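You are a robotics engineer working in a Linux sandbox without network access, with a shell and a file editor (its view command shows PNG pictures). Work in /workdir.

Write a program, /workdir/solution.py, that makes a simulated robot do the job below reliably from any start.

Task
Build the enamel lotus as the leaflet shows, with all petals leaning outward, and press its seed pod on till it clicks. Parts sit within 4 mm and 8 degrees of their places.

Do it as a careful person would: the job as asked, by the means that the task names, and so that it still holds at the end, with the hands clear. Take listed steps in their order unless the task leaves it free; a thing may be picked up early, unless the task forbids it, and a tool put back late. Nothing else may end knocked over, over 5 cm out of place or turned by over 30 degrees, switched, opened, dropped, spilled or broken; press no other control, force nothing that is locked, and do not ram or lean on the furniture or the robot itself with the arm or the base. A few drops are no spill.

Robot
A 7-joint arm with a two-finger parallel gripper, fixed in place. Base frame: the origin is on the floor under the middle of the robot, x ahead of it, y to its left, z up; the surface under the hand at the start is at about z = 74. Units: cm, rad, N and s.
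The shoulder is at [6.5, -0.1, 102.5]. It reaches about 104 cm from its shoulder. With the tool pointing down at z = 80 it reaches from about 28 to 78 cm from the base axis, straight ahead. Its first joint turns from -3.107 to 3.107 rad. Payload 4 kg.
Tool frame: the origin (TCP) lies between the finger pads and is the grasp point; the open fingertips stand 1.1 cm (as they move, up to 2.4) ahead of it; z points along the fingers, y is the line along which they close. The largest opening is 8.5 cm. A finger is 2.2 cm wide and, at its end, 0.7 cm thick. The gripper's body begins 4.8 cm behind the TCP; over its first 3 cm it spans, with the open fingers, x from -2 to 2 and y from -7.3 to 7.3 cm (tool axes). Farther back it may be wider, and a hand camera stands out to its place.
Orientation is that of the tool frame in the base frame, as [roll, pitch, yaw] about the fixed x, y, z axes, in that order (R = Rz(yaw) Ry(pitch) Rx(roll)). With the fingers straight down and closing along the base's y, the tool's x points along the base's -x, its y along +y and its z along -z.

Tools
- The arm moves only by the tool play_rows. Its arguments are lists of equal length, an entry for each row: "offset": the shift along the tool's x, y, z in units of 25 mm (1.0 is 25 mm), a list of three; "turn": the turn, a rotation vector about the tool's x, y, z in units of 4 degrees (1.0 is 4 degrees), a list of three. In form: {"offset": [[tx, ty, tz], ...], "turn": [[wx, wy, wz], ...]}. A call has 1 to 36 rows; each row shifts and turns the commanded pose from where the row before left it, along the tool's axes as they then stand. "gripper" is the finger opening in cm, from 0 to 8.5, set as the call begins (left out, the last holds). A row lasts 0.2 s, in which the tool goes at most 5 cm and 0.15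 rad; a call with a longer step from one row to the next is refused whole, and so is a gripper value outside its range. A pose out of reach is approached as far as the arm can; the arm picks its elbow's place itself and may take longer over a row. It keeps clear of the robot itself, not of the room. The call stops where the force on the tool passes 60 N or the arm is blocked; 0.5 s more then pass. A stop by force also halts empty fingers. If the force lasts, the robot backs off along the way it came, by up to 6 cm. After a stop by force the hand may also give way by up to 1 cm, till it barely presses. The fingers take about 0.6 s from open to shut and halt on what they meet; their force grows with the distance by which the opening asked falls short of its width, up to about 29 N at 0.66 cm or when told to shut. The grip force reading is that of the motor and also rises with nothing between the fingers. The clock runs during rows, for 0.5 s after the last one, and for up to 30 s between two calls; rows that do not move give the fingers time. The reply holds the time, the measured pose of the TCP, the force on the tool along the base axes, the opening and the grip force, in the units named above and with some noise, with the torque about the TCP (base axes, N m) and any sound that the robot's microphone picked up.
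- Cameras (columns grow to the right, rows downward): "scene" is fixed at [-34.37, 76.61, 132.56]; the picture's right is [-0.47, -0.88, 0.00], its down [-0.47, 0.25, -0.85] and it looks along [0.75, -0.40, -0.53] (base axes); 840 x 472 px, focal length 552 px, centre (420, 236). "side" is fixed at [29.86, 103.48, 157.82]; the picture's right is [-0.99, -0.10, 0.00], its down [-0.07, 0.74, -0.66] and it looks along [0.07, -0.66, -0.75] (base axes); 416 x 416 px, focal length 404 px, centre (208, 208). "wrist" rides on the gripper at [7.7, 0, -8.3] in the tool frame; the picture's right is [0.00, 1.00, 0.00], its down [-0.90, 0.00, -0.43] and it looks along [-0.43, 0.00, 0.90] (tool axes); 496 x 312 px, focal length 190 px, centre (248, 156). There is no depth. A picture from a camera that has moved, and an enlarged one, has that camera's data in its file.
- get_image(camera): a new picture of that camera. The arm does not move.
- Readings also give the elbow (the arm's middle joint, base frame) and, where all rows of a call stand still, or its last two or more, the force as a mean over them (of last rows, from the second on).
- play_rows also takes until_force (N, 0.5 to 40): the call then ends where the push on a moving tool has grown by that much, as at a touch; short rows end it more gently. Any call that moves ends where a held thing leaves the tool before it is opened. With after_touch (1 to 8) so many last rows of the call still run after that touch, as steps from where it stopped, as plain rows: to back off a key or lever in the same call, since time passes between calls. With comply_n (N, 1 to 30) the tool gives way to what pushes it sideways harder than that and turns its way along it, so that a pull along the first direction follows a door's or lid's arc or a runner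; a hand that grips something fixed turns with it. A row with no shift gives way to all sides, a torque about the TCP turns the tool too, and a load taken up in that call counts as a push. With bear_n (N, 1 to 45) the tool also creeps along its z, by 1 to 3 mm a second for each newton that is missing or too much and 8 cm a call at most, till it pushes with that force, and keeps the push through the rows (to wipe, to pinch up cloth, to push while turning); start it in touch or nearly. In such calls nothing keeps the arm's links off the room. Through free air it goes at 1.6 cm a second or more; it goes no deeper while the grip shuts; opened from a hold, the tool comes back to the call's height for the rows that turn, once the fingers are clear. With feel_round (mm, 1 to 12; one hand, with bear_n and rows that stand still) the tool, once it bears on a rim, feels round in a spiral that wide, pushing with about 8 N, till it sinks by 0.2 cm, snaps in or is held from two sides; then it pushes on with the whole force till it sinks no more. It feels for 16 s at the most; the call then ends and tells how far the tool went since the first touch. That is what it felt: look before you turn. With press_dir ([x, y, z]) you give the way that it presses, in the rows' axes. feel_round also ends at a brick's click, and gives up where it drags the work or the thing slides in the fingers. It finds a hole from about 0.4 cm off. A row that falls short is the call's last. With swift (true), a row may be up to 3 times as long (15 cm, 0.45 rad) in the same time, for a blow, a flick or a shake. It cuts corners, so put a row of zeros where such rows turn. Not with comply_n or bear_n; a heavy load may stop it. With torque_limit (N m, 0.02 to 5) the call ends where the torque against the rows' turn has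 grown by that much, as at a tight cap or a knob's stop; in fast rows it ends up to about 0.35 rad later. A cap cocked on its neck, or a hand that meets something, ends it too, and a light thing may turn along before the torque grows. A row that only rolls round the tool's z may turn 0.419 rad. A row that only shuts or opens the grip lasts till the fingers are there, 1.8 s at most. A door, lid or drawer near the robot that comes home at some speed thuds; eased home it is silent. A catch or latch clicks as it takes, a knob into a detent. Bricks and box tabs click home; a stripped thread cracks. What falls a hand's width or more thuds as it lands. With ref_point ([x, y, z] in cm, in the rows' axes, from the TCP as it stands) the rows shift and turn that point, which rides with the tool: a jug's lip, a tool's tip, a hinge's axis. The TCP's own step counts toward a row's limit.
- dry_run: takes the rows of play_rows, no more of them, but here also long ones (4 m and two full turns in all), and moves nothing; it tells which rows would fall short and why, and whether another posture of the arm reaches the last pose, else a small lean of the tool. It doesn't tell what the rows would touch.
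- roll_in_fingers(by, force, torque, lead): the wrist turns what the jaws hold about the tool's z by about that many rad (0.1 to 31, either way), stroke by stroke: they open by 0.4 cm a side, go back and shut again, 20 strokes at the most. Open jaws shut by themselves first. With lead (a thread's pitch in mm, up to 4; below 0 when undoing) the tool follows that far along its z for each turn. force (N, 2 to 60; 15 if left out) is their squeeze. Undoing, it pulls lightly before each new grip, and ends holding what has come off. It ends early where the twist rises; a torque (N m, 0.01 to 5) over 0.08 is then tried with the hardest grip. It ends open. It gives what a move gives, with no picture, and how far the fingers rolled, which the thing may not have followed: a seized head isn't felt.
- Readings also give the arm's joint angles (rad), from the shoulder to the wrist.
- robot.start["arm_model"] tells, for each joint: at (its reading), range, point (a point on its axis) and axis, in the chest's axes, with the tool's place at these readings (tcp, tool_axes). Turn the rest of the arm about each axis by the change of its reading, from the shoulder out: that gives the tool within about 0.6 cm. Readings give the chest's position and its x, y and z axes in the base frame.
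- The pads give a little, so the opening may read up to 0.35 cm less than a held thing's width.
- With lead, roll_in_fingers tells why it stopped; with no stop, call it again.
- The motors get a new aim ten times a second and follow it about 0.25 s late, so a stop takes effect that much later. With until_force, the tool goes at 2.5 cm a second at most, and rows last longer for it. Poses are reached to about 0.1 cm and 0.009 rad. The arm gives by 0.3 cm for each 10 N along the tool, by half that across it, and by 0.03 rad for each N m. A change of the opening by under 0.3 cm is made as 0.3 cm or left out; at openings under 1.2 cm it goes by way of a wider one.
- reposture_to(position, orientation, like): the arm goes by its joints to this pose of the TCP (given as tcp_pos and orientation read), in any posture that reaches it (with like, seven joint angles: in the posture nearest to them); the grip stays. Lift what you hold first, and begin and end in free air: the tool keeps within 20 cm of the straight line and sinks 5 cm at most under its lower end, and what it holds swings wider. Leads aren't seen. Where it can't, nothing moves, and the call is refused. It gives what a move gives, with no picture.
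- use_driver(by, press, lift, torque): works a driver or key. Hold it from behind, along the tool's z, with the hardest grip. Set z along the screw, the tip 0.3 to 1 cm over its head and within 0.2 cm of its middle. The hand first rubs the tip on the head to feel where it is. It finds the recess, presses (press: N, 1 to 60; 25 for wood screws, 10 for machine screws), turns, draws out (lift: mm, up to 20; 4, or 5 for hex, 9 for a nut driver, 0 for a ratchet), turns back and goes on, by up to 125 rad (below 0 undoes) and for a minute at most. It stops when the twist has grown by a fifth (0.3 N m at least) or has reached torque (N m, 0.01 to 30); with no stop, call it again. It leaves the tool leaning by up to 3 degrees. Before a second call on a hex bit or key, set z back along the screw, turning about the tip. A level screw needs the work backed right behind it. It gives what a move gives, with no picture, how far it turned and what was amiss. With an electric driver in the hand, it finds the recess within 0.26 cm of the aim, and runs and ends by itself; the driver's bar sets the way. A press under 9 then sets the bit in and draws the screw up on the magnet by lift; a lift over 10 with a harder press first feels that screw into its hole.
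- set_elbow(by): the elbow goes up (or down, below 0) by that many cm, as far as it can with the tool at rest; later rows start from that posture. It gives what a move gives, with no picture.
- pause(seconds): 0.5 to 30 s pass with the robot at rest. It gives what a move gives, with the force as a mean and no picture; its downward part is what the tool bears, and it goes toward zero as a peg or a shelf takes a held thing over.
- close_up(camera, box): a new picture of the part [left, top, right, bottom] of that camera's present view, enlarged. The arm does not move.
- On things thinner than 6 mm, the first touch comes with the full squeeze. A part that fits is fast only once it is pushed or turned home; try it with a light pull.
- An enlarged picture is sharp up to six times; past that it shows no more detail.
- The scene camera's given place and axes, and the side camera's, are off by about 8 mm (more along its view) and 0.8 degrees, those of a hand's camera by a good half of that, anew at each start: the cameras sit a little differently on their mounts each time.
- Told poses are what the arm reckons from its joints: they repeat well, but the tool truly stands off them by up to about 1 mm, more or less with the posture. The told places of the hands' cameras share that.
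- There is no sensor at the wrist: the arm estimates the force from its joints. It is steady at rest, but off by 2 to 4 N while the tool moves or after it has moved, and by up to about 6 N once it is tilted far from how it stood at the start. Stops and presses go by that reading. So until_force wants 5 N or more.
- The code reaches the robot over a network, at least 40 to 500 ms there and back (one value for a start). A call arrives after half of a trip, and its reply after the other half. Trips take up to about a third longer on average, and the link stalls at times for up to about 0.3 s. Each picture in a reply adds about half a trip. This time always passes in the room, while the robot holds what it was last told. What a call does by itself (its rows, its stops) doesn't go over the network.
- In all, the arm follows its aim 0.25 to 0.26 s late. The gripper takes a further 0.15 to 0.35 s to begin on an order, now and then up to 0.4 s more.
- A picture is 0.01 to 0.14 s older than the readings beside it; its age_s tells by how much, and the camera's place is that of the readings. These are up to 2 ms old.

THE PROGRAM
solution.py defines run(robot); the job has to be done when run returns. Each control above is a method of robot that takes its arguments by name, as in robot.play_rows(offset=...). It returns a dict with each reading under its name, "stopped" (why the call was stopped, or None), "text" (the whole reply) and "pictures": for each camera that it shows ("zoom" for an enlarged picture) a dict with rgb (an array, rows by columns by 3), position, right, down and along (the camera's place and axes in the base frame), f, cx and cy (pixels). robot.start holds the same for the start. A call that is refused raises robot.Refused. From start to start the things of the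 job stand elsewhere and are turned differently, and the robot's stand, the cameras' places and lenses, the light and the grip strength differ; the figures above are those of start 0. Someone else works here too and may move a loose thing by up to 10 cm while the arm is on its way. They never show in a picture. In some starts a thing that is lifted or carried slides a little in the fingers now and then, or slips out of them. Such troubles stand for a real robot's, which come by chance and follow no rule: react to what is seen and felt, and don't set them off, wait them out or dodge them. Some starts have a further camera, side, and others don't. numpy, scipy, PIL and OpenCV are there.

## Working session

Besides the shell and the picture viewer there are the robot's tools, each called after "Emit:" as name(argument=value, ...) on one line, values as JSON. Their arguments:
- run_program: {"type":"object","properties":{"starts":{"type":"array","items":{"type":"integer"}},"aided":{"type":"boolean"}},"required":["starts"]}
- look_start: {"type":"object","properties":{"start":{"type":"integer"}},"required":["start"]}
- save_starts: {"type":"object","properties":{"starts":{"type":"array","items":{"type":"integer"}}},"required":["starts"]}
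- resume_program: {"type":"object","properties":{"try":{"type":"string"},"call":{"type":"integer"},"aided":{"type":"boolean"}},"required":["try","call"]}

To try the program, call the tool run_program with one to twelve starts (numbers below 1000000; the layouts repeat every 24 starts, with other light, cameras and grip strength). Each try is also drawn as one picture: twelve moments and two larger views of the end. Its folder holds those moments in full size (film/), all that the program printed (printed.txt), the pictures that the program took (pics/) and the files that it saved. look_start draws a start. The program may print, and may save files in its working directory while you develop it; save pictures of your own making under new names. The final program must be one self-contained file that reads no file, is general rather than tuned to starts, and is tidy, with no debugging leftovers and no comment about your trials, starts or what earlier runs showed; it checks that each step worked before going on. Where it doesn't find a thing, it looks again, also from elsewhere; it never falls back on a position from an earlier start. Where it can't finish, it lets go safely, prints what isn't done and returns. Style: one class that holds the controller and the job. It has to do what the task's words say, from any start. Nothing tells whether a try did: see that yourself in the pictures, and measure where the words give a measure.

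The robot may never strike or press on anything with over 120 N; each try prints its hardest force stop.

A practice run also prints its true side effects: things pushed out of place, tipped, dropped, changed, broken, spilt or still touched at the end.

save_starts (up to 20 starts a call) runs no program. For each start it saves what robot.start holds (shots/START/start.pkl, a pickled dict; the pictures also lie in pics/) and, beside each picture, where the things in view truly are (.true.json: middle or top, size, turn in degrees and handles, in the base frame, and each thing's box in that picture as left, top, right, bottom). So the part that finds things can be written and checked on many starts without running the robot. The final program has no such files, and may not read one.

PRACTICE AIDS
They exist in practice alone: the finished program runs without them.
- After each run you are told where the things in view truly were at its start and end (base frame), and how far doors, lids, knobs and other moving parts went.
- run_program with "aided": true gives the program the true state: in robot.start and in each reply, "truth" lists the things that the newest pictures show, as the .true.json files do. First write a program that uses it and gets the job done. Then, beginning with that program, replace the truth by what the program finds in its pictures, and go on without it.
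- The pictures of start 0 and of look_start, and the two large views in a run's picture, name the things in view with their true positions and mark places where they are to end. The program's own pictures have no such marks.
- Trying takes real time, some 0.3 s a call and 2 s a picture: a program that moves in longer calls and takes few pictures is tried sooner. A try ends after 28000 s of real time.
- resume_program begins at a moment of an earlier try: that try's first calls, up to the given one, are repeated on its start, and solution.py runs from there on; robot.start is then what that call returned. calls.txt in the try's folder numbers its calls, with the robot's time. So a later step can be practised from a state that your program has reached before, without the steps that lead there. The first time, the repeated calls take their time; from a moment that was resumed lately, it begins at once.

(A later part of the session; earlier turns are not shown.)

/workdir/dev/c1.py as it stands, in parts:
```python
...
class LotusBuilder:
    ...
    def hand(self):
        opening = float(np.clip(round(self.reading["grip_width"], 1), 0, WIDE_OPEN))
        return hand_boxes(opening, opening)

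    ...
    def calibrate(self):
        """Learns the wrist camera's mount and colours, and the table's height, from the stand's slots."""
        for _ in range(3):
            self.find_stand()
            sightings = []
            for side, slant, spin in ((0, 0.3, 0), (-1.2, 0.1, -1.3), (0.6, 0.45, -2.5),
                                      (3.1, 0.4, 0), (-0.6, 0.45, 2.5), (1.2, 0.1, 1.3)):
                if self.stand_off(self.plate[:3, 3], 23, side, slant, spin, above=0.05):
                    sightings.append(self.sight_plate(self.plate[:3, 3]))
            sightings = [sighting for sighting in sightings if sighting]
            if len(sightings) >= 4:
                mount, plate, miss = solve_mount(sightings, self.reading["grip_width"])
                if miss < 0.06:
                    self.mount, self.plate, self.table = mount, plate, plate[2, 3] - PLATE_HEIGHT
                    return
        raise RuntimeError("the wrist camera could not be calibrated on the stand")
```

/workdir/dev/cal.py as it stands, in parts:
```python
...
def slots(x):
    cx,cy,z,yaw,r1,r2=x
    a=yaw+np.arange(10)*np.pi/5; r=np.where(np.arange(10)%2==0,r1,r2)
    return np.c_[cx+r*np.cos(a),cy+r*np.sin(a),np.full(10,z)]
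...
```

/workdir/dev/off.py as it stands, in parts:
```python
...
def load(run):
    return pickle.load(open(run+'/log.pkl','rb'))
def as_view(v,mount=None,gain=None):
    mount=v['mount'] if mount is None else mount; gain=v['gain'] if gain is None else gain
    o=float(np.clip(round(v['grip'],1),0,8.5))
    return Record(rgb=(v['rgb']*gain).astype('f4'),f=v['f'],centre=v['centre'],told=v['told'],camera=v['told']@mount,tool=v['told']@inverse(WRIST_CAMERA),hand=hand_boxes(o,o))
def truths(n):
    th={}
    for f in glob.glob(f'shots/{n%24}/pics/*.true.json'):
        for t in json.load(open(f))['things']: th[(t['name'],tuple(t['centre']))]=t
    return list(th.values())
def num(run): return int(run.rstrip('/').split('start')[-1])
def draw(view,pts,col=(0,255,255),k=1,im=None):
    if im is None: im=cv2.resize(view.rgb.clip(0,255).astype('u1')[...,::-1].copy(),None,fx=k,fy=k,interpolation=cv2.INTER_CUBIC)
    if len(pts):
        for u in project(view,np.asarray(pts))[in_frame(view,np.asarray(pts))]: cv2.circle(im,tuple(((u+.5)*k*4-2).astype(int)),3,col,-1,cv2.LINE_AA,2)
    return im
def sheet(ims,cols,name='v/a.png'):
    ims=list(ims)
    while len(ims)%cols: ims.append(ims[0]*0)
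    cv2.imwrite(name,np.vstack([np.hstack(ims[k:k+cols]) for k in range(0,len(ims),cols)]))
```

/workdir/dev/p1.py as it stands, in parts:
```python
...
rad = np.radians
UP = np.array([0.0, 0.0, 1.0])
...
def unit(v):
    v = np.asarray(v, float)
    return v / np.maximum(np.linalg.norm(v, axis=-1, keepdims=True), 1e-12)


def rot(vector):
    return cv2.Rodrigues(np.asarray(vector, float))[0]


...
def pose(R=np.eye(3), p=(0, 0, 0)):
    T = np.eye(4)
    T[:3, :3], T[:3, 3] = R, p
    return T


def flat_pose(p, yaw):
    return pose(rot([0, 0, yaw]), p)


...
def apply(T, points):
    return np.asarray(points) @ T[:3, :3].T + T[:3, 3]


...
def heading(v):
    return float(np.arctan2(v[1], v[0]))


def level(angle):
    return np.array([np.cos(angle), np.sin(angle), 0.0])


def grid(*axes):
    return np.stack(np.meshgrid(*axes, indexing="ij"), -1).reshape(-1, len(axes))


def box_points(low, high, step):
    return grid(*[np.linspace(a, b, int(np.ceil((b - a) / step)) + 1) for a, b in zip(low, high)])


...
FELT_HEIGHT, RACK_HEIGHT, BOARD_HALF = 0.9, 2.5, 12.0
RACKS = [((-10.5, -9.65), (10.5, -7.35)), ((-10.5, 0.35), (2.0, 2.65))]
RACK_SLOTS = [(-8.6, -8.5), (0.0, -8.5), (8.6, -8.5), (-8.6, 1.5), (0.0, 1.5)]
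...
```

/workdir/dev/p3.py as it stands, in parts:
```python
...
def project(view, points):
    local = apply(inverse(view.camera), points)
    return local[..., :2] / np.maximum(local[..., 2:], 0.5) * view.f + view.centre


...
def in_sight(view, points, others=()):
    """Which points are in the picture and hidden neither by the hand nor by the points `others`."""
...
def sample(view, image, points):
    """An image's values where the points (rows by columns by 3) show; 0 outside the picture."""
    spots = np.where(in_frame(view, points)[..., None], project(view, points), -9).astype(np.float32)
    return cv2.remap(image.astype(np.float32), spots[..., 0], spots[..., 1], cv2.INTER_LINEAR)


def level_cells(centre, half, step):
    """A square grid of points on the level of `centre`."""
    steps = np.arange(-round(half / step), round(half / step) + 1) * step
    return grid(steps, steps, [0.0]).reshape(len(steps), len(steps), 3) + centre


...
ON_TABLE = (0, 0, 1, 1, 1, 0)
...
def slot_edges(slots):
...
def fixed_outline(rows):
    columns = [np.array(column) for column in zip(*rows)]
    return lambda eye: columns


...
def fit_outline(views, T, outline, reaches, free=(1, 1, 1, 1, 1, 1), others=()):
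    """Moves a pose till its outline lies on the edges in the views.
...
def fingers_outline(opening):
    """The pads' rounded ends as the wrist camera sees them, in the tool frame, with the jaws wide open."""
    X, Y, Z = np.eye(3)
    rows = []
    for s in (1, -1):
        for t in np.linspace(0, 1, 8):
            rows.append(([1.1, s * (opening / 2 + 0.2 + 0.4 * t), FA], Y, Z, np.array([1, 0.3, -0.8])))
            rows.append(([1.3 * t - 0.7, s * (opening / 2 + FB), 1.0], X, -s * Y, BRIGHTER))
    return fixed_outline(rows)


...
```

View /workdir/v/a.png

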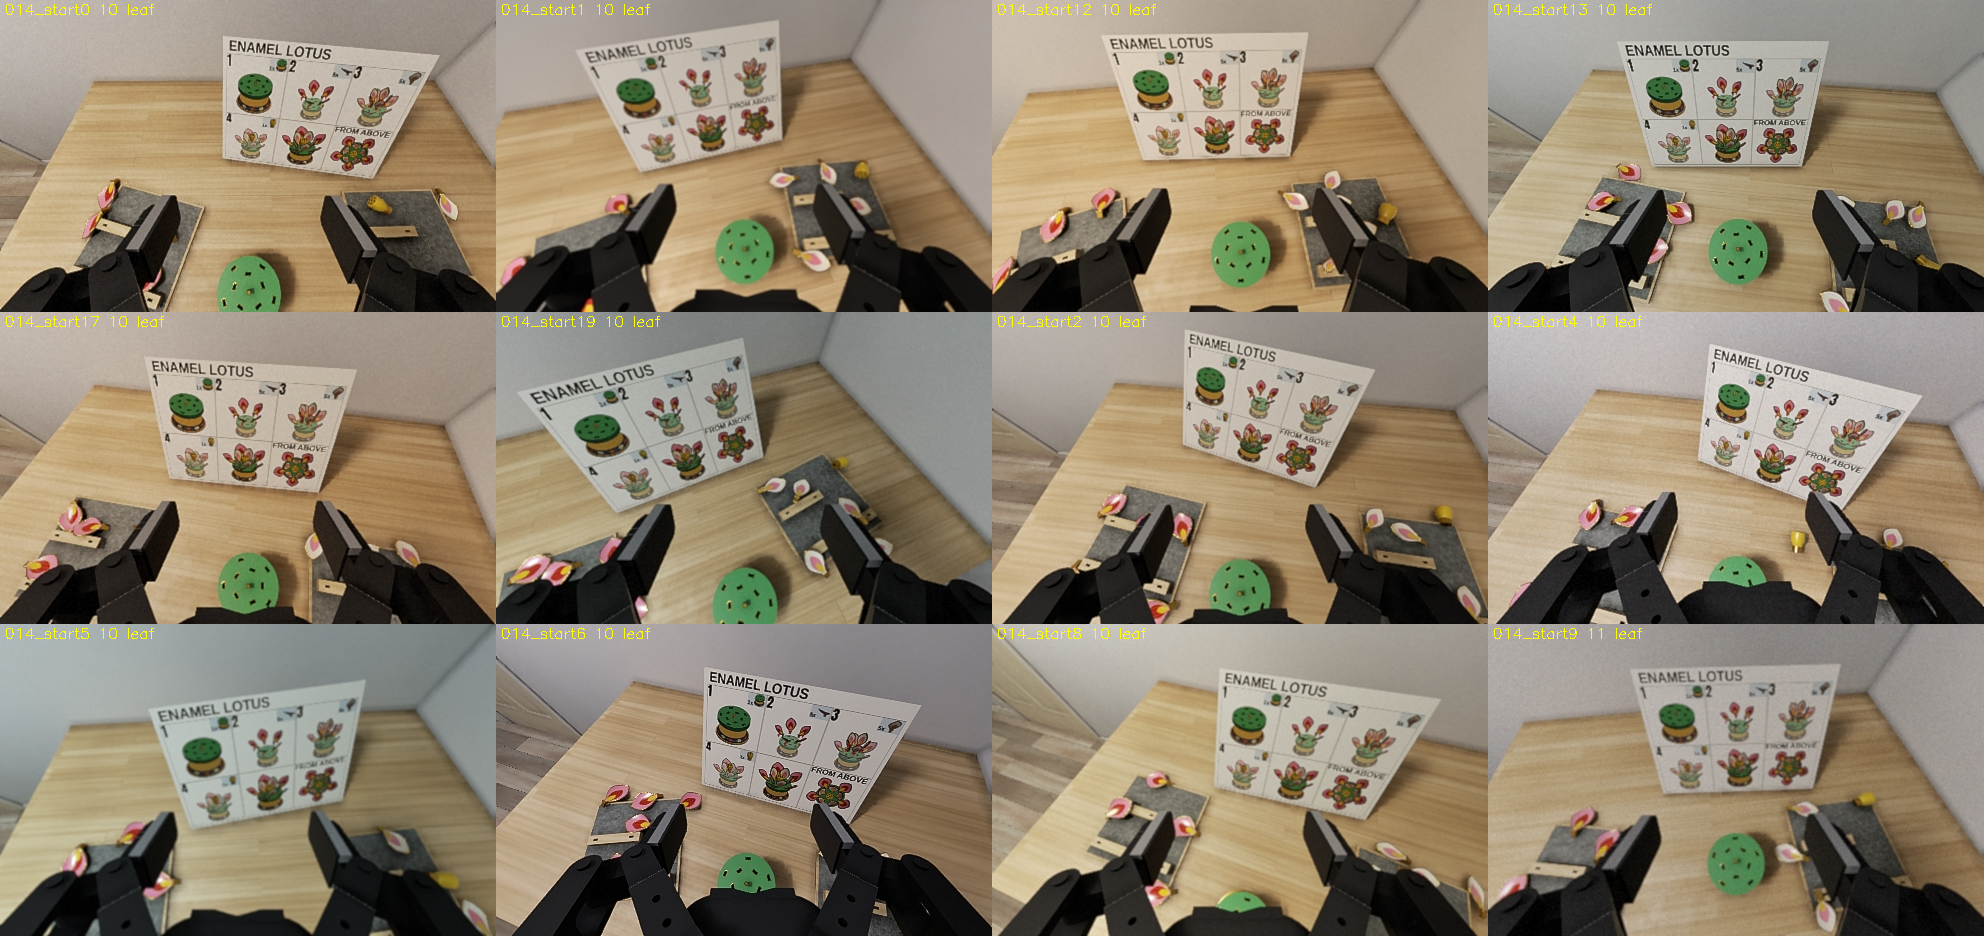

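```bash
cd /workdir; sed -i 's/0.4 \* t), FA\]/0.4 * t), 0.65]/; s/s \* (opening \/ 2 + FB), 1.0\]/s * opening \/ 2, 1.0]/' dev/p3.py; sed -i 's/(3.1, 0.4, 0), (-0.6/(3.1, 0.2, 0), (-0.6/' dev/c1.py; cat > dev/t3.py <<'E'
exec(open('dev/off.py').read())
for run in sorted(glob.glob('runs/014_*'),key=num):
    L=load(run); c=L['plate'][:3,3]*[1,1,0]+[0,0,74]; out=[]
    ring=np.array([[c+r*level(a) for a in np.arange(0,6.28,.1)] for r in (8,9,10,11,12)])
    for v in L['views']:
        w=as_view(v,L['mount']); s=sample(w,w.rgb,ring).reshape(-1,3); s=s[in_sight(w,ring.reshape(-1,3))]; s=s[(s[:,0]>s[:,2]*1.1)]
        if len(s)>20: m=np.median(s,0); out.append('%3d %.2f %.2f'%(m[1],m[0]/m[1],m[2]/m[1]))
    print(num(run),' | '.join(out[:2]+out[3:4]+out[-4:]))
E
python3 dev/t3.py
```

```text
0 173 1.17 0.73 | 148 1.21 0.71 | 143 1.18 0.71 | 144 1.22 0.68 | 168 1.16 0.73 | 182 1.12 0.78 | 159 1.17 0.73
1 148 1.21 0.71 | 136 1.23 0.70 | 148 1.19 0.70 | 147 1.23 0.68 | 154 1.20 0.72 | 149 1.18 0.71 | 152 1.22 0.70
2 155 1.16 0.73 | 150 1.21 0.72 | 147 1.19 0.71 | 140 1.21 0.70 | 150 1.17 0.74 | 159 1.15 0.77 | 152 1.17 0.74
4 182 1.13 0.79 | 168 1.17 0.77 | 158 1.13 0.80 | 147 1.17 0.75 | 172 1.14 0.79 | 167 1.11 0.84 | 170 1.13 0.81
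5 154 1.09 0.77 | 132 1.10 0.76 | 147 1.08 0.76 | 141 1.09 0.76 | 158 1.09 0.77 | 149 1.08 0.77 | 145 1.08 0.79
6 130 1.19 0.76 | 115 1.21 0.76 | 125 1.19 0.78 | 139 1.20 0.75 | 133 1.19 0.76 | 140 1.17 0.81 | 137 1.18 0.77
8 158 1.13 0.73 | 144 1.18 0.71 | 144 1.16 0.71 | 153 1.17 0.69 | 153 1.14 0.72 | 155 1.12 0.76 | 167 1.14 0.72
9 134 1.16 0.75 | 144 1.18 0.74 | 140 1.17 0.74 | 131 1.18 0.73 | 141 1.16 0.76 | 149 1.14 0.76 | 140 1.16 0.75
12 167 1.20 0.68 | 151 1.23 0.67 | 163 1.07 0.63 | 147 1.24 0.65 | 161 1.20 0.70 | 169 1.13 0.69 | 159 1.21 0.68
13 156 1.12 0.75 | 153 1.15 0.74 | 172 1.12 0.77 | 174 1.14 0.74 | 165 1.13 0.75 | 181 1.11 0.78 | 151 1.13 0.75
17 163 1.21 0.69 | 141 1.25 0.68 | 146 1.14 0.64 | 156 1.23 0.68 | 156 1.21 0.69 | 162 1.18 0.74 | 153 1.20 0.71
19 139 1.12 0.75 | 105 1.14 0.74 | 129 1.12 0.74 | 134 1.14 0.73 | 148 1.11 0.76 | 152 1.10 0.77 | 143 1.13 0.74
```

```bash
cd /workdir; cat > dev/p4.py <<'E'


# ---------------------------------------------------------------- finding the table and what stands on it

WOOD = np.array([175.0, 150.0, 111.0])
LEAFLET_HALF, LEAFLET_HEIGHT, LEAFLET_LEAN = 21.0, 26.5, rad(26)


def tints(rgb):
    """How much redder than green, and how much greener than blue, for any brightness."""
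    mean = rgb.mean(-1) + 6
    return (rgb[..., 0] - rgb[..., 1]) / mean, (rgb[..., 1] - rgb[..., 2]) / mean


def ramp(x, low, high):
    return np.clip((x - low) / (high - low), 0, 1)


def wood_gain(views, centre):
    """The colour gain that gives the table top round `centre` its usual colour."""
    ring = np.array([[centre + r * level(a) for a in np.arange(0, 6.3, 0.1)] for r in (9, 10, 11, 12)])
    colours = np.vstack([sample(view, view.rgb, ring).reshape(-1, 3) for view in views])
    red, yellow = tints(colours)
    return WOOD / np.median(colours[(red > 0.04) & (yellow > 0.12) & (yellow < 0.5)], axis=0)


def wood_evidence(view):
    """A picture that is 1 on the table's wood, -1 on other things and 0 on the hand."""
    red, yellow = tints(cv2.GaussianBlur(view.rgb, (0, 0), 0.8))
    wood = ramp(yellow, 0.12, 0.22) * ramp(yellow, 0.65, 0.5) * ramp(red, 0.5, 0.38) * ramp(red, -0.05, 0.05)
    evidence = (2 * wood - 1).astype(np.float32)
    for corners in view.hand.corners.reshape(-1, 8, 3)[:11]:
        cv2.fillConvexPoly(evidence, cv2.convexHull(project(view, apply(view.tool, corners)).astype(np.int32)), 0)
    return evidence


def find_table(views, inside):
    """The table top's frame (origin on its near edge, y inward) and its two ends along x."""
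    cells = level_cells(inside, 110, 1.0)
    evidence = sum(sample(view, wood_evidence(view), cells) for view in views).clip(-1, 1).ravel()
    cells = cells.reshape(-1, 3)

    def sharpest_rise(way, chosen):
        steps = np.round((cells[chosen] - inside) @ way).astype(int)
        mean = np.bincount(steps + 160, evidence[chosen], 321) / (np.bincount(steps + 160, None, 321) + 1)
        rise = np.convolve(mean, [2, 2, 3, 0, -3, -2, -2], "same")[:155]
        return rise.max(), rise.argmax() - 160.0

    near = np.linalg.norm(cells - inside, axis=1) < 55
    angles = heading(inside) + rad(np.arange(-70, 70.1, 1))
    way = level(max(angles, key=lambda a: sharpest_rise(level(a), near)[0]))
    frame = flat_pose(inside + sharpest_rise(way, near)[1] * way, heading(way) - np.pi / 2)
    band = np.abs((cells - frame[:3, 3]) @ way - 4.5) < 3
    ends = [s * sharpest_rise(s * frame[:3, 0], band)[1] for s in (1, -1)]
    return Record(frame=frame, ends=ends)


def place_template(views, points, signs, places, yaws):
    """The level pose at which points marked 1 show wood and those marked -1 don't, and how well (to 1)."""
    evidence = [wood_evidence(view) for view in views]
    for step, turn in ((1.0, 0.04), (0.35, 0.014), (0.12, 0.005), (0, 0)):
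        scores = []
        for yaw in yaws:
            spots = places[:, None] + points @ rot([0, 0, yaw]).T
            seen = sum(sample(view, image, spots) for view, image in zip(views, evidence))
            scores.append(np.tanh(seen * 0.7) @ signs / np.abs(signs).sum())
        k, n = np.unravel_index(np.argmax(scores), np.shape(scores))
        best, score = flat_pose(places[n], yaws[k]), float(scores[k][n])
        places, yaws = level_cells(places[n], 3 * max(step, 0.1), max(step, 0.1)).reshape(-1, 3), yaws[k] + turn * np.arange(-3, 4)
    return best, score


def in_rack(points, margin=0.0):
    return np.any([((points[:, :2] > np.subtract(low, margin)) & (points[:, :2] < np.add(high, margin))).all(1)
                   for low, high in RACKS], axis=0)


def find_board(views, near, half, yaw):
    """A board's pose (on the table, under its middle) within `half` cm of a place, and its score."""
    felt = box_points((-10.6, -10.8, FELT_HEIGHT), (10.6, 10.8, FELT_HEIGHT), 2.7)
    felt = felt[~in_rack(felt, 1.2)]
    racks = np.vstack([box_points((a + 0.8, b + 0.6, RACK_HEIGHT), (c - 0.8, d - 0.6, RACK_HEIGHT), 1.5)
                       for (a, b), (c, d) in RACKS])
    ring = box_points((-13, -13, 0), (13, 13, 0), 2.6)
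    ring = ring[np.abs(ring[:, :2]).max(1) > 12]
    signs = np.r_[-np.ones(len(felt)), np.ones(len(racks) + len(ring))]
    places = level_cells(near, half, 2.0).reshape(-1, 3)
    return place_template(views, np.vstack([felt, racks, ring]), signs, places, yaw + rad(np.arange(-40, 41, 8)))


def find_leaflet(views, near, yaw):
    """The leaflet's pose (under the middle of its lower edge, y backward), and its score."""
    lean = rot([-LEAFLET_LEAN, 0, 0])
    face = box_points((-19.5, 0, 1.5), (19.5, 0, 20), 4.5) @ lean.T
    beside = grid([-22.5, 22.5], [0], np.arange(1, 14, 1.5)) @ lean.T
    before = grid(np.arange(-20, 21, 2), [-1.5], [0])
    signs = np.r_[-0.6 * np.ones(len(face)), np.ones(len(beside) + len(before))]
    places = level_cells(near, 36, 3.0).reshape(-1, 3)
    return place_template(views, np.vstack([face, beside, before]), signs, places, yaw + rad(np.arange(-42, 43, 6)))


def board_outline():
    """The edges of a board's felt, and of its racks' tops and slots."""
    rows = slot_edges([flat_pose((x, y, RACK_HEIGHT), np.pi / 2) for x, y in RACK_SLOTS])
    edge = BOARD_HALF - FELT_BORDER
    shapes = [((-edge, -edge), (edge, edge), FELT_HEIGHT, 1)] + [(*rack, RACK_HEIGHT, -1) for rack in RACKS]
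    for low, high, z, sign in shapes:
        corners = np.array([(low[0], low[1], z), (high[0], low[1], z), (high[0], high[1], z), (low[0], high[1], z)])
        for a, b in zip(corners, np.roll(corners, -1, axis=0)):
            along, count = unit(b - a), int(np.linalg.norm(b - a) / 0.7)
            rows += [(a + t * (b - a), along, np.cross(along, UP), sign * np.array([1.0, 0.3, -0.5]))
                     for t in (np.arange(count) + 0.5) / count]
    return fixed_outline(rows)


FELT_BORDER = 0.6
BOARD_OUTLINE = board_outline()
E
cat > dev/t3.py <<'E'
exec(open('dev/off.py').read())
ims=[]
for run in sorted(glob.glob('runs/014_*'),key=num):
    L=load(run); c=L['plate'][:3,3]*[1,1,0]+[0,0,74]; t0=time.time()
    g=wood_gain([as_view(v,L['mount']) for v in L['views'] if v['tag']=='cal'],c)
    V=[as_view(v,L['mount'],g) for v in L['views'] if v['tag'] in('wide','leaf')]
    top=find_table(V,c); F=top.frame; yaw=heading(F[:,0]); t1=time.time()
    B=[find_board(V,c+s*30*F[:3,0]+5*F[:3,1],22,yaw) for s in (-1,1)]; t2=time.time()
    lf=find_leaflet(V,c+35*F[:3,1],yaw); t3=time.time()
    B2=[fit_outline(V,b,BOARD_OUTLINE,(.6,.4,.3,.3),ON_TABLE) for b,_ in B]
    def f(T): return '%.1f %.1f %.1f'%(*T[:2,3],np.degrees(heading(T[:,0])))
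    print(num(run),g,f(F),top.ends,[(f(b),round(s,2)) for b,s in B2],np.round([b[1] for b in B],2),f(lf[0]@pose(p=[0,9.65,0])),round(lf[1],2),np.round([t1-t0,t2-t1,t3-t2],1))
    print('     ',[(t['name'][:7],t['centre'][:2],t['yaw']) for t in truths(num(run)) if 'board' in t['name'] or 'leaf' in t['name']])
    pts=np.vstack([apply(F,box_points((top.ends[0],0,0),(top.ends[1],0,0),2)),apply(F,grid(top.ends,np.arange(0,80,2),[0]))]+[apply(b,BOARD_OUTLINE(0)[0][::2]) for b,_ in B2]+[apply(lf[0]@pose(rot([-LEAFLET_LEAN,0,0])),np.vstack([grid([-21,21],[0],np.arange(0,29.7,1)),grid(np.arange(-21,21.1,1),[0],[0,29.5])]))])
    if num(run) in (0,5,8,19): ims+=[draw(v,pts,(255,0,0)) for v in V]
sheet(ims,4)
E
python3 dev/t3.py
```

```text
0 [0.97 0.99 1.02] 26.8 20.6 -44.9 [np.float64(-59.0), np.float64(69.0)] [('26.1 58.1 -64.0', 0.21), ('70.1 12.7 -45.5', 0.39)] [0.62 0.76] 74.9 48.1 -57.6 0.92 [0.2 1.4 0.8]
      [('large p', [26.6, 56.8], -60.0)]
1 [1.   1.03 1.07] 35.6 13.0 -45.1 [np.float64(-70.0), np.float64(58.0)] [('28.7 54.7 -38.3', 0.88), ('71.6 13.9 -52.6', 0.82)] [0.52 0.85] 72.6 55.9 -44.3 0.91 [0.1 1.  0.5]
      []
2 [1.   1.03 1.05] 23.2 25.5 -45.3 [np.float64(-57.0), np.float64(71.0)] [('23.0 61.4 -52.0', 0.44), ('70.1 14.7 -46.2', 0.9)] [0.66 0.84] 64.2 66.4 -62.1 0.9 [0.1 1.  0.5]
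      []
4 [0.9  0.89 0.84] 40.2 -48.2 -13.1 [np.float64(-6.0), np.float64(68.0)] [('47.8 -1.2 13.3', 0.13), ('76.6 -11.5 -51.5', 0.18)] [0.35 0.47] 56.9 34.5 -0.4 0.41 [0.1 1.  0.5]
      [('small p', [54.5, -27.0], -90.0)]
5 [1.14 1.07 1.05] 24.9 15.7 -44.7 [np.float64(-60.0), np.float64(68.0)] [('22.9 54.5 -43.9', 0.82), ('66.0 8.9 -41.8', 0.81)] [0.57 0.78] 65.3 48.2 -39.0 0.94 [0.1 1.  0.5]
      [('lotus l', [66.3, 48.1], -37.0), ('small p', [66.1, 9.1], -42.0)]
6 [1.2  1.23 1.2 ] 13.3 28.9 -45.1 [np.float64(-67.0), np.float64(44.0)] [('7.9 65.1 -22.8', 0.89), ('50.1 26.7 -39.6', 0.92)] [0.64 0.67] 50.6 66.1 -46.7 0.93 [0.1 1.  0.6]
      [('small p', [50.1, 26.7], -40.0), ('lotus l', [51.2, 65.6], -44.0)]
8 [1.03 1.03 1.08] 34.2 14.2 -90.3 [np.float64(-27.0), np.float64(68.0)] [('59.7 43.5 -89.5', 0.82), ('58.2 -19.0 -96.4', 0.89)] [0.47 0.68] 86.2 12.3 -87.7 0.93 [0.2 1.4 0.8]
      [('large p', [59.6, 43.4], -89.0)]
9 [1.08 1.07 1.06] 31.5 16.8 -45.0 [np.float64(-69.0), np.float64(59.0)] [('53.9 71.6 -82.8', 0.07), ('68.6 16.0 -44.4', 0.51)] [0.47 0.77] 71.0 52.4 -50.9 0.91 [0.2 1.5 0.8]
      [('small p', [68.2, 15.9], -45.0)]
12 [0.95 0.98 1.07] 31.4 16.7 -44.2 [np.float64(-49.0), np.float64(59.0)] [('51.5 79.3 -71.1', 0.07), ('67.6 15.7 -47.1', 0.72)] [0.46 0.81] 68.0 59.6 -51.7 0.91 [0.2 1.5 0.7]
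      [('small p', [67.7, 15.4], -47.0)]
13 [0.97 0.94 0.93] 23.3 24.9 -44.8 [np.float64(-32.0), np.float64(64.0)] [('34.4 44.9 -29.2', 0.13), ('63.5 19.6 -46.8', 0.43)] [0.38 0.73] 56.4 67.0 -43.3 0.92 [0.1 1.  0.5]
      [('large p', [21.1, 61.9], -51.0)]
17 [0.94 0.99 1.07] 28.7 8.8 -91.3 [np.float64(-33.0), np.float64(58.0)] [('81.2 31.5 -84.4', 0.12), ('54.4 -17.0 -90.1', 0.87)] [0.4  0.68] 86.1 14.6 -88.9 0.91 [0.1 1.  0.7]
      [('small p', [54.5, -17.0], -90.0), ('lotus l', [86.2, 14.3], -87.0)]
19 [1.23 1.19 1.19] 38.4 9.1 -44.3 [np.float64(-68.0), np.float64(60.0)] [('30.7 52.6 -41.7', 0.29), ('75.0 10.2 -36.1', 0.41)] [0.48 0.92] 72.0 49.6 -42.5 0.94 [0.1 1.  0.6]
      []
```

View /workdir/v/a.png

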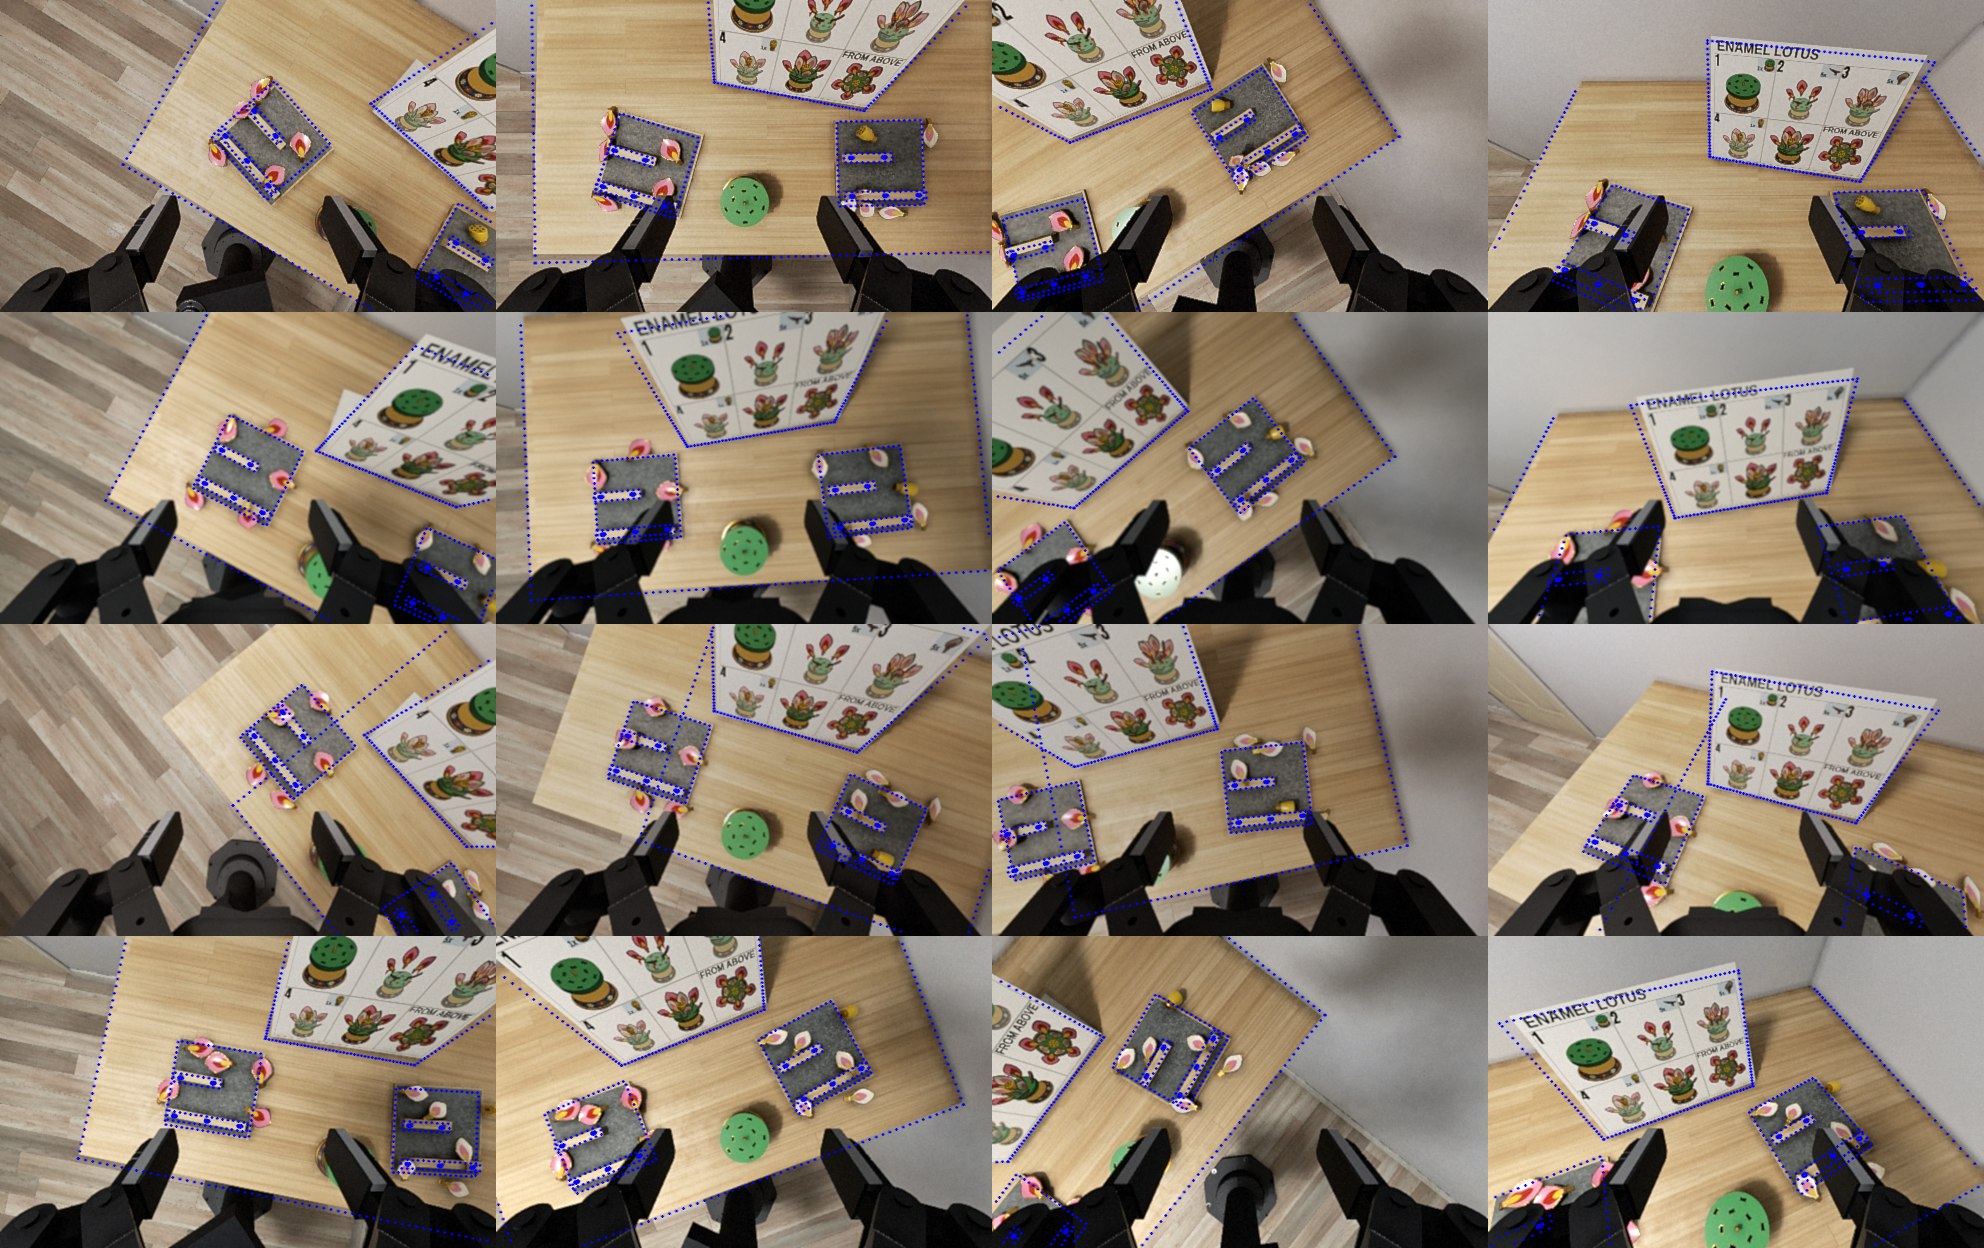

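```bash
cd /workdir; cat > dev/t4.py <<'E'
exec(open('dev/off.py').read())
ims=[]
for n in (4,8,13,12,19,5):
    L=load(f'runs/014_start{n}'); c=L['plate'][:3,3]*[1,1,0]+[0,0,74]
    g=wood_gain([as_view(v,L['mount']) for v in L['views'] if v['tag']=='cal'],c); g/=g.mean()
    for v in [v for v in L['views'] if v['tag']=='wide'][::2]:
        w=as_view(v,L['mount'],g); d=cv2.GaussianBlur(w.rgb,(0,0),.8); d=d[...,0]-d[...,2]
        ims+=[draw(w,[]),cv2.applyColorMap((d*3).clip(0,255).astype('u1'),cv2.COLORMAP_TURBO)]
bar=cv2.applyColorMap(np.tile(np.arange(256).astype('u1'),(14,1)),cv2.COLORMAP_TURBO); ims[1][:14,:256]=bar
for k in range(0,85,10): cv2.putText(ims[1],str(k),(3*k,26),0,.4,(255,255,255))
sheet(ims,4)
E
python3 dev/t4.py
```

```text
(no output)
```

View /workdir/v/a.png

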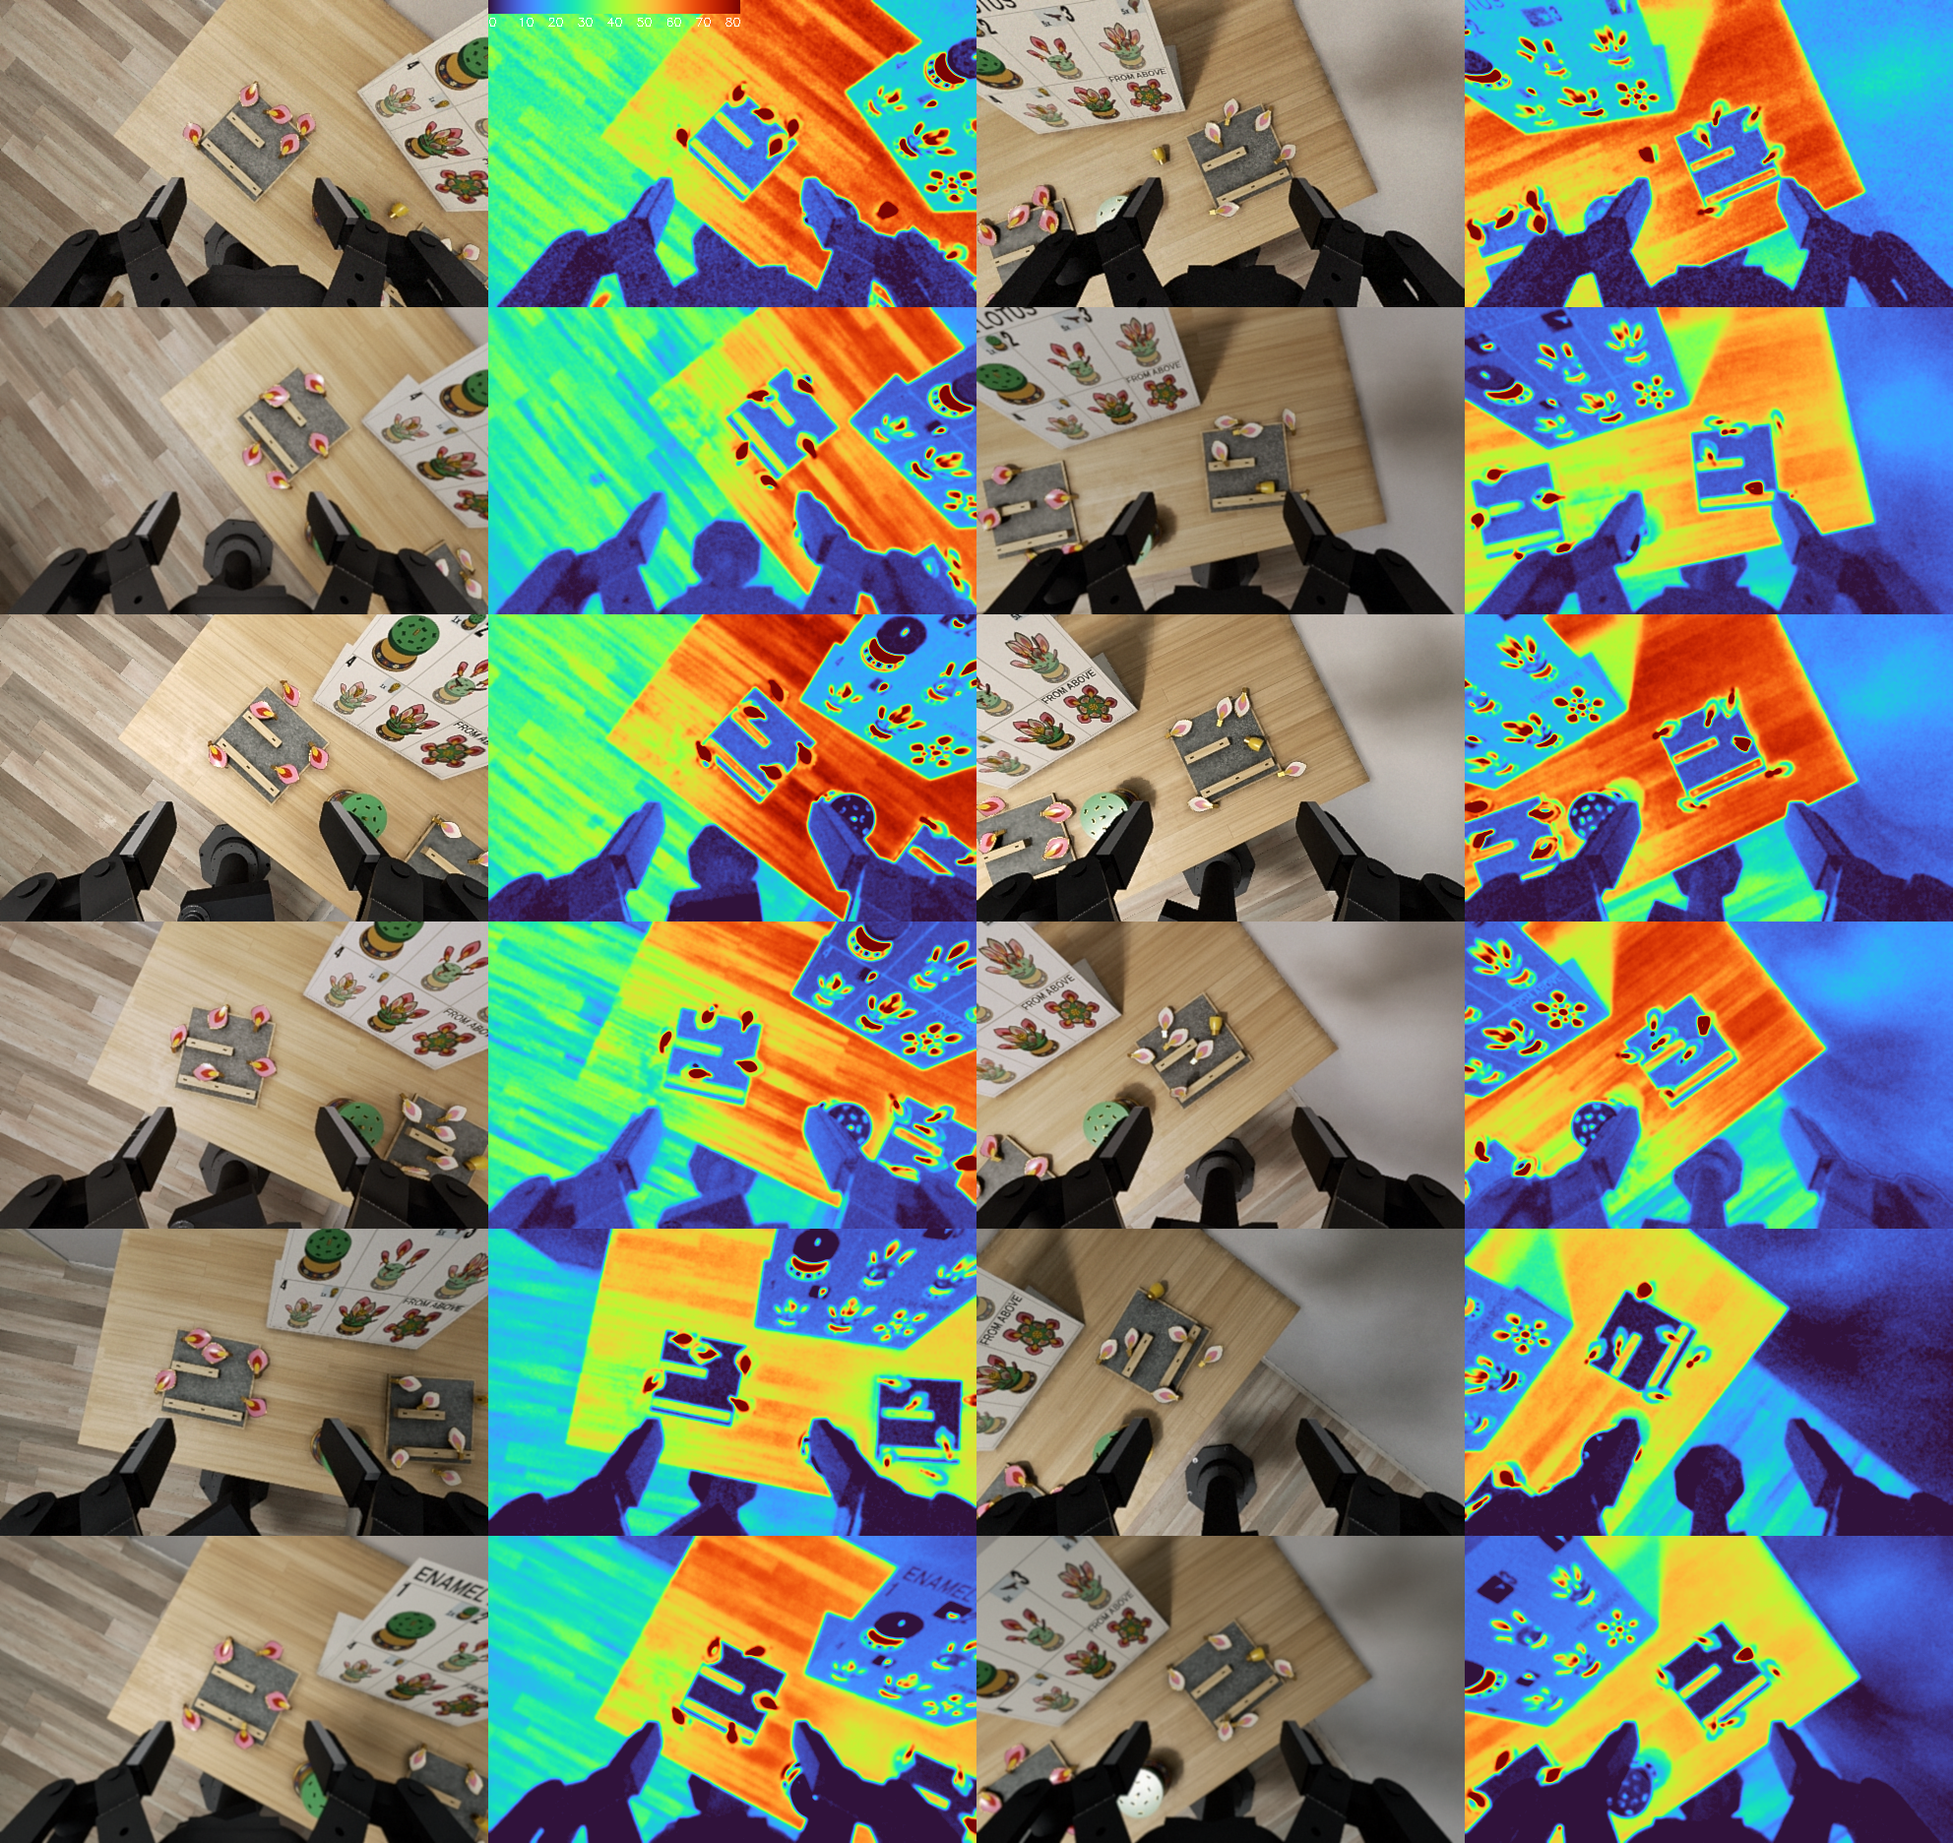

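```bash
cd /workdir; python3 - <<'P'
s=open('dev/p4.py').read()
a=s.index("WOOD = "); b=s.index("def place_template")
new='''LEAFLET_HALF, LEAFLET_HEIGHT, LEAFLET_LEAN = 21.0, 26.5, rad(20)


def ramp(x, low, high):
    return np.clip((x - low) / (high - low), 0, 1)


def warmth(view):
    smooth = cv2.GaussianBlur(view.rgb, (0, 0), 0.8)
    return smooth[..., 0] - smooth[..., 2]


def clear_of_hand(view):
    clear = np.ones(view.rgb.shape[:2], np.float32)
    for corners in view.hand.corners.reshape(-1, 8, 3)[:11]:
        cv2.fillConvexPoly(clear, cv2.convexHull(project(view, apply(view.tool, corners)).astype(np.int32)), 0)
    return clear


def wood_evidence(views):
    """For each view a picture that is 1 on wood, -1 on felt, paper and walls, and 0 on the hand."""
    warm = [warmth(view) for view in views]
    usual = np.percentile(np.concatenate([image.ravel() for image in warm]), 85)
    return [(2 * ramp(image / usual, 0.35, 0.62) - 1) * clear_of_hand(view) for view, image in zip(views, warm)]


def find_table(views, inside):
    """The table top's frame (origin on its near edge, y inward) and its two ends along x."""
    cells = level_cells(inside, 100, 1.0)
    seen = sum(sample(view, clear_of_hand(view), cells) for view in views)
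    warm = sum(sample(view, warmth(view).clip(0, 85) * clear_of_hand(view), cells) for view in views)
    offsets, warm = cells[seen > 0.9] - inside, warm[seen > 0.9] / seen[seen > 0.9]

    def sharpest_rise(way, chosen, first, last):
        steps = np.round(offsets[chosen] @ way).astype(int) + 150
        count = np.bincount(steps, None, 301)
        mean = np.bincount(steps, warm[chosen], 301) / np.maximum(count, 1)
        rise = np.convolve(mean, [1, 1, 1, 2, 0, -2, -1, -1, -1], "same")
        rise = (rise * (np.convolve(count < 6, np.ones(9), "same") == 0))[150 + first:150 + last]
        return rise.max(), float(rise.argmax() + first)

    near = np.linalg.norm(offsets, axis=1) < 55
    angles = heading(inside) + rad(np.arange(-60, 60.1, 1))
    way = level(max(angles, key=lambda a: sharpest_rise(level(a), near, -35, -5)[0]))
    edge = sharpest_rise(way, near, -35, -5)[1]
    frame = flat_pose(inside + edge * way, heading(way) - np.pi / 2)
    band = np.abs(offsets @ way - edge - 16) < 15
    ends = [s * sharpest_rise(s * frame[:3, 0], band, -90, -38)[1] for s in (1, -1)]
    return Record(frame=frame, ends=ends)


'''
s=s[:a]+new+s[b:]
s=s.replace("    evidence = [wood_evidence(view) for view in views]\n","    evidence = wood_evidence(views)\n")
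s=s.replace("((1.0, 0.04), (0.35, 0.014), (0.12, 0.005), (0, 0))","((1.0, 0.04), (0.6, 0.025), (0.3, 0.012), (0.15, 0.006), (0.15, 0.006))")
s=s.replace("        places, yaws = level_cells(places[n], 3 * max(step, 0.1), max(step, 0.1)).reshape(-1, 3), yaws[k] + turn * np.arange(-3, 4)\n","        places, yaws = level_cells(places[n], 3 * step, step).reshape(-1, 3), yaws[k] + turn * np.arange(-3, 4)\n")
open('dev/p4.py','w').write(s)
s=open('dev/t3.py').read()
s=s.replace("    g=wood_gain([as_view(v,L['mount']) for v in L['views'] if v['tag']=='cal'],c)\n","    g=1\n").replace("29.7","28.2").replace("29.5","28.2").replace("(.6,.4,.3,.3)","(1,.8,.6,.4,.3,.3)").replace("(0,5,8,19)","(0,4,13)")
open('dev/t3.py','w').write(s)
P
python3 dev/t3.py
```

```text
0 1 27.5 21.3 -44.9 [-59.0, 69.0] [('26.5 57.9 -61.8', 0.33), ('70.1 12.7 -45.5', 0.39)] [0.79 0.79] 75.6 48.6 -55.5 0.79 [0.1 1.6 0.8]
      [('large p', [26.6, 56.8], -60.0)]
1 1 35.6 13.0 -45.1 [-69.0, 58.0] [('28.7 54.7 -38.3', 0.88), ('71.6 13.9 -52.6', 0.82)] [0.7  0.84] 74.1 56.2 -44.2 0.83 [0.1 1.4 0.8]
      []
2 1 23.4 25.2 -44.3 [-57.0, 70.0] [('23.7 60.6 -51.9', 0.79), ('70.1 14.7 -46.2', 0.9)] [0.83 0.84] 65.1 66.6 -59.7 0.8 [0.1 1.4 0.7]
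      []
4 1 29.9 6.4 -90.1 [-62.0, 65.0] [('53.4 41.7 -94.4', 0.32), ('54.5 -26.8 -90.3', 0.85)] [0.59 0.67] 88.4 -0.4 -105.5 0.86 [0.1 1.4 0.8]
      [('small p', [54.5, -27.0], -90.0)]
5 1 24.9 15.7 -44.7 [-60.0, 68.0] [('22.9 54.5 -43.9', 0.82), ('66.0 8.9 -41.8', 0.81)] [0.73 0.8 ] 66.7 48.7 -38.5 0.92 [0.1 1.4 0.7]
      [('lotus l', [66.3, 48.1], -37.0), ('small p', [66.1, 9.1], -42.0)]
6 1 12.6 28.2 -45.1 [-67.0, 60.0] [('7.9 65.1 -22.8', 0.89), ('50.1 26.7 -39.6', 0.92)] [0.79 0.66] 52.0 66.2 -45.4 0.91 [0.1 1.1 0.7]
      [('small p', [50.1, 26.7], -40.0), ('lotus l', [51.2, 65.6], -44.0)]
8 1 34.2 14.2 -90.3 [-59.0, 68.0] [('59.7 43.5 -89.5', 0.82), ('58.2 -19.0 -96.4', 0.89)] [0.88 0.67] 87.1 12.3 -85.1 0.84 [0.1 1.5 0.8]
      [('large p', [59.6, 43.4], -89.0)]
9 1 31.5 16.8 -45.0 [-69.0, 59.0] [('24.7 60.5 -55.7', 0.64), ('68.5 16.0 -44.4', 0.52)] [0.79 0.86] 72.4 52.8 -50.3 0.84 [0.1 1.5 0.7]
      [('small p', [68.2, 15.9], -45.0)]
12 1 31.9 17.7 -45.2 [-69.0, 59.0] [('21.6 60.3 -32.7', 0.72), ('67.6 15.7 -47.1', 0.72)] [0.7  0.78] 69.7 60.2 -52.2 0.66 [0.1 1.  0.6]
      [('small p', [67.7, 15.4], -47.0)]
13 1 23.3 24.9 -44.8 [-63.0, 64.0] [('21.1 62.9 -52.0', 0.34), ('63.5 19.6 -46.7', 0.43)] [0.76 0.69] 57.1 67.4 -42.2 0.83 [0.1 1.  0.6]
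      [('large p', [21.1, 61.9], -51.0)]
17 1 29.7 8.3 -90.3 [-70.0, 57.0] [('54.4 45.9 -89.8', 0.84), ('54.4 -17.0 -90.1', 0.87)] [0.74 0.73] 86.8 13.6 -85.8 0.71 [0.1 1.3 0.7]
      [('small p', [54.5, -17.0], -90.0), ('lotus l', [86.2, 14.3], -87.0)]
19 1 38.4 9.1 -44.3 [-68.0, 59.0] [('30.9 53.0 -44.1', 0.54), ('74.9 10.1 -36.7', 0.41)] [0.62 0.9 ] 73.3 49.9 -42.9 0.9 [0.1 1.5 0.8]
      []
```

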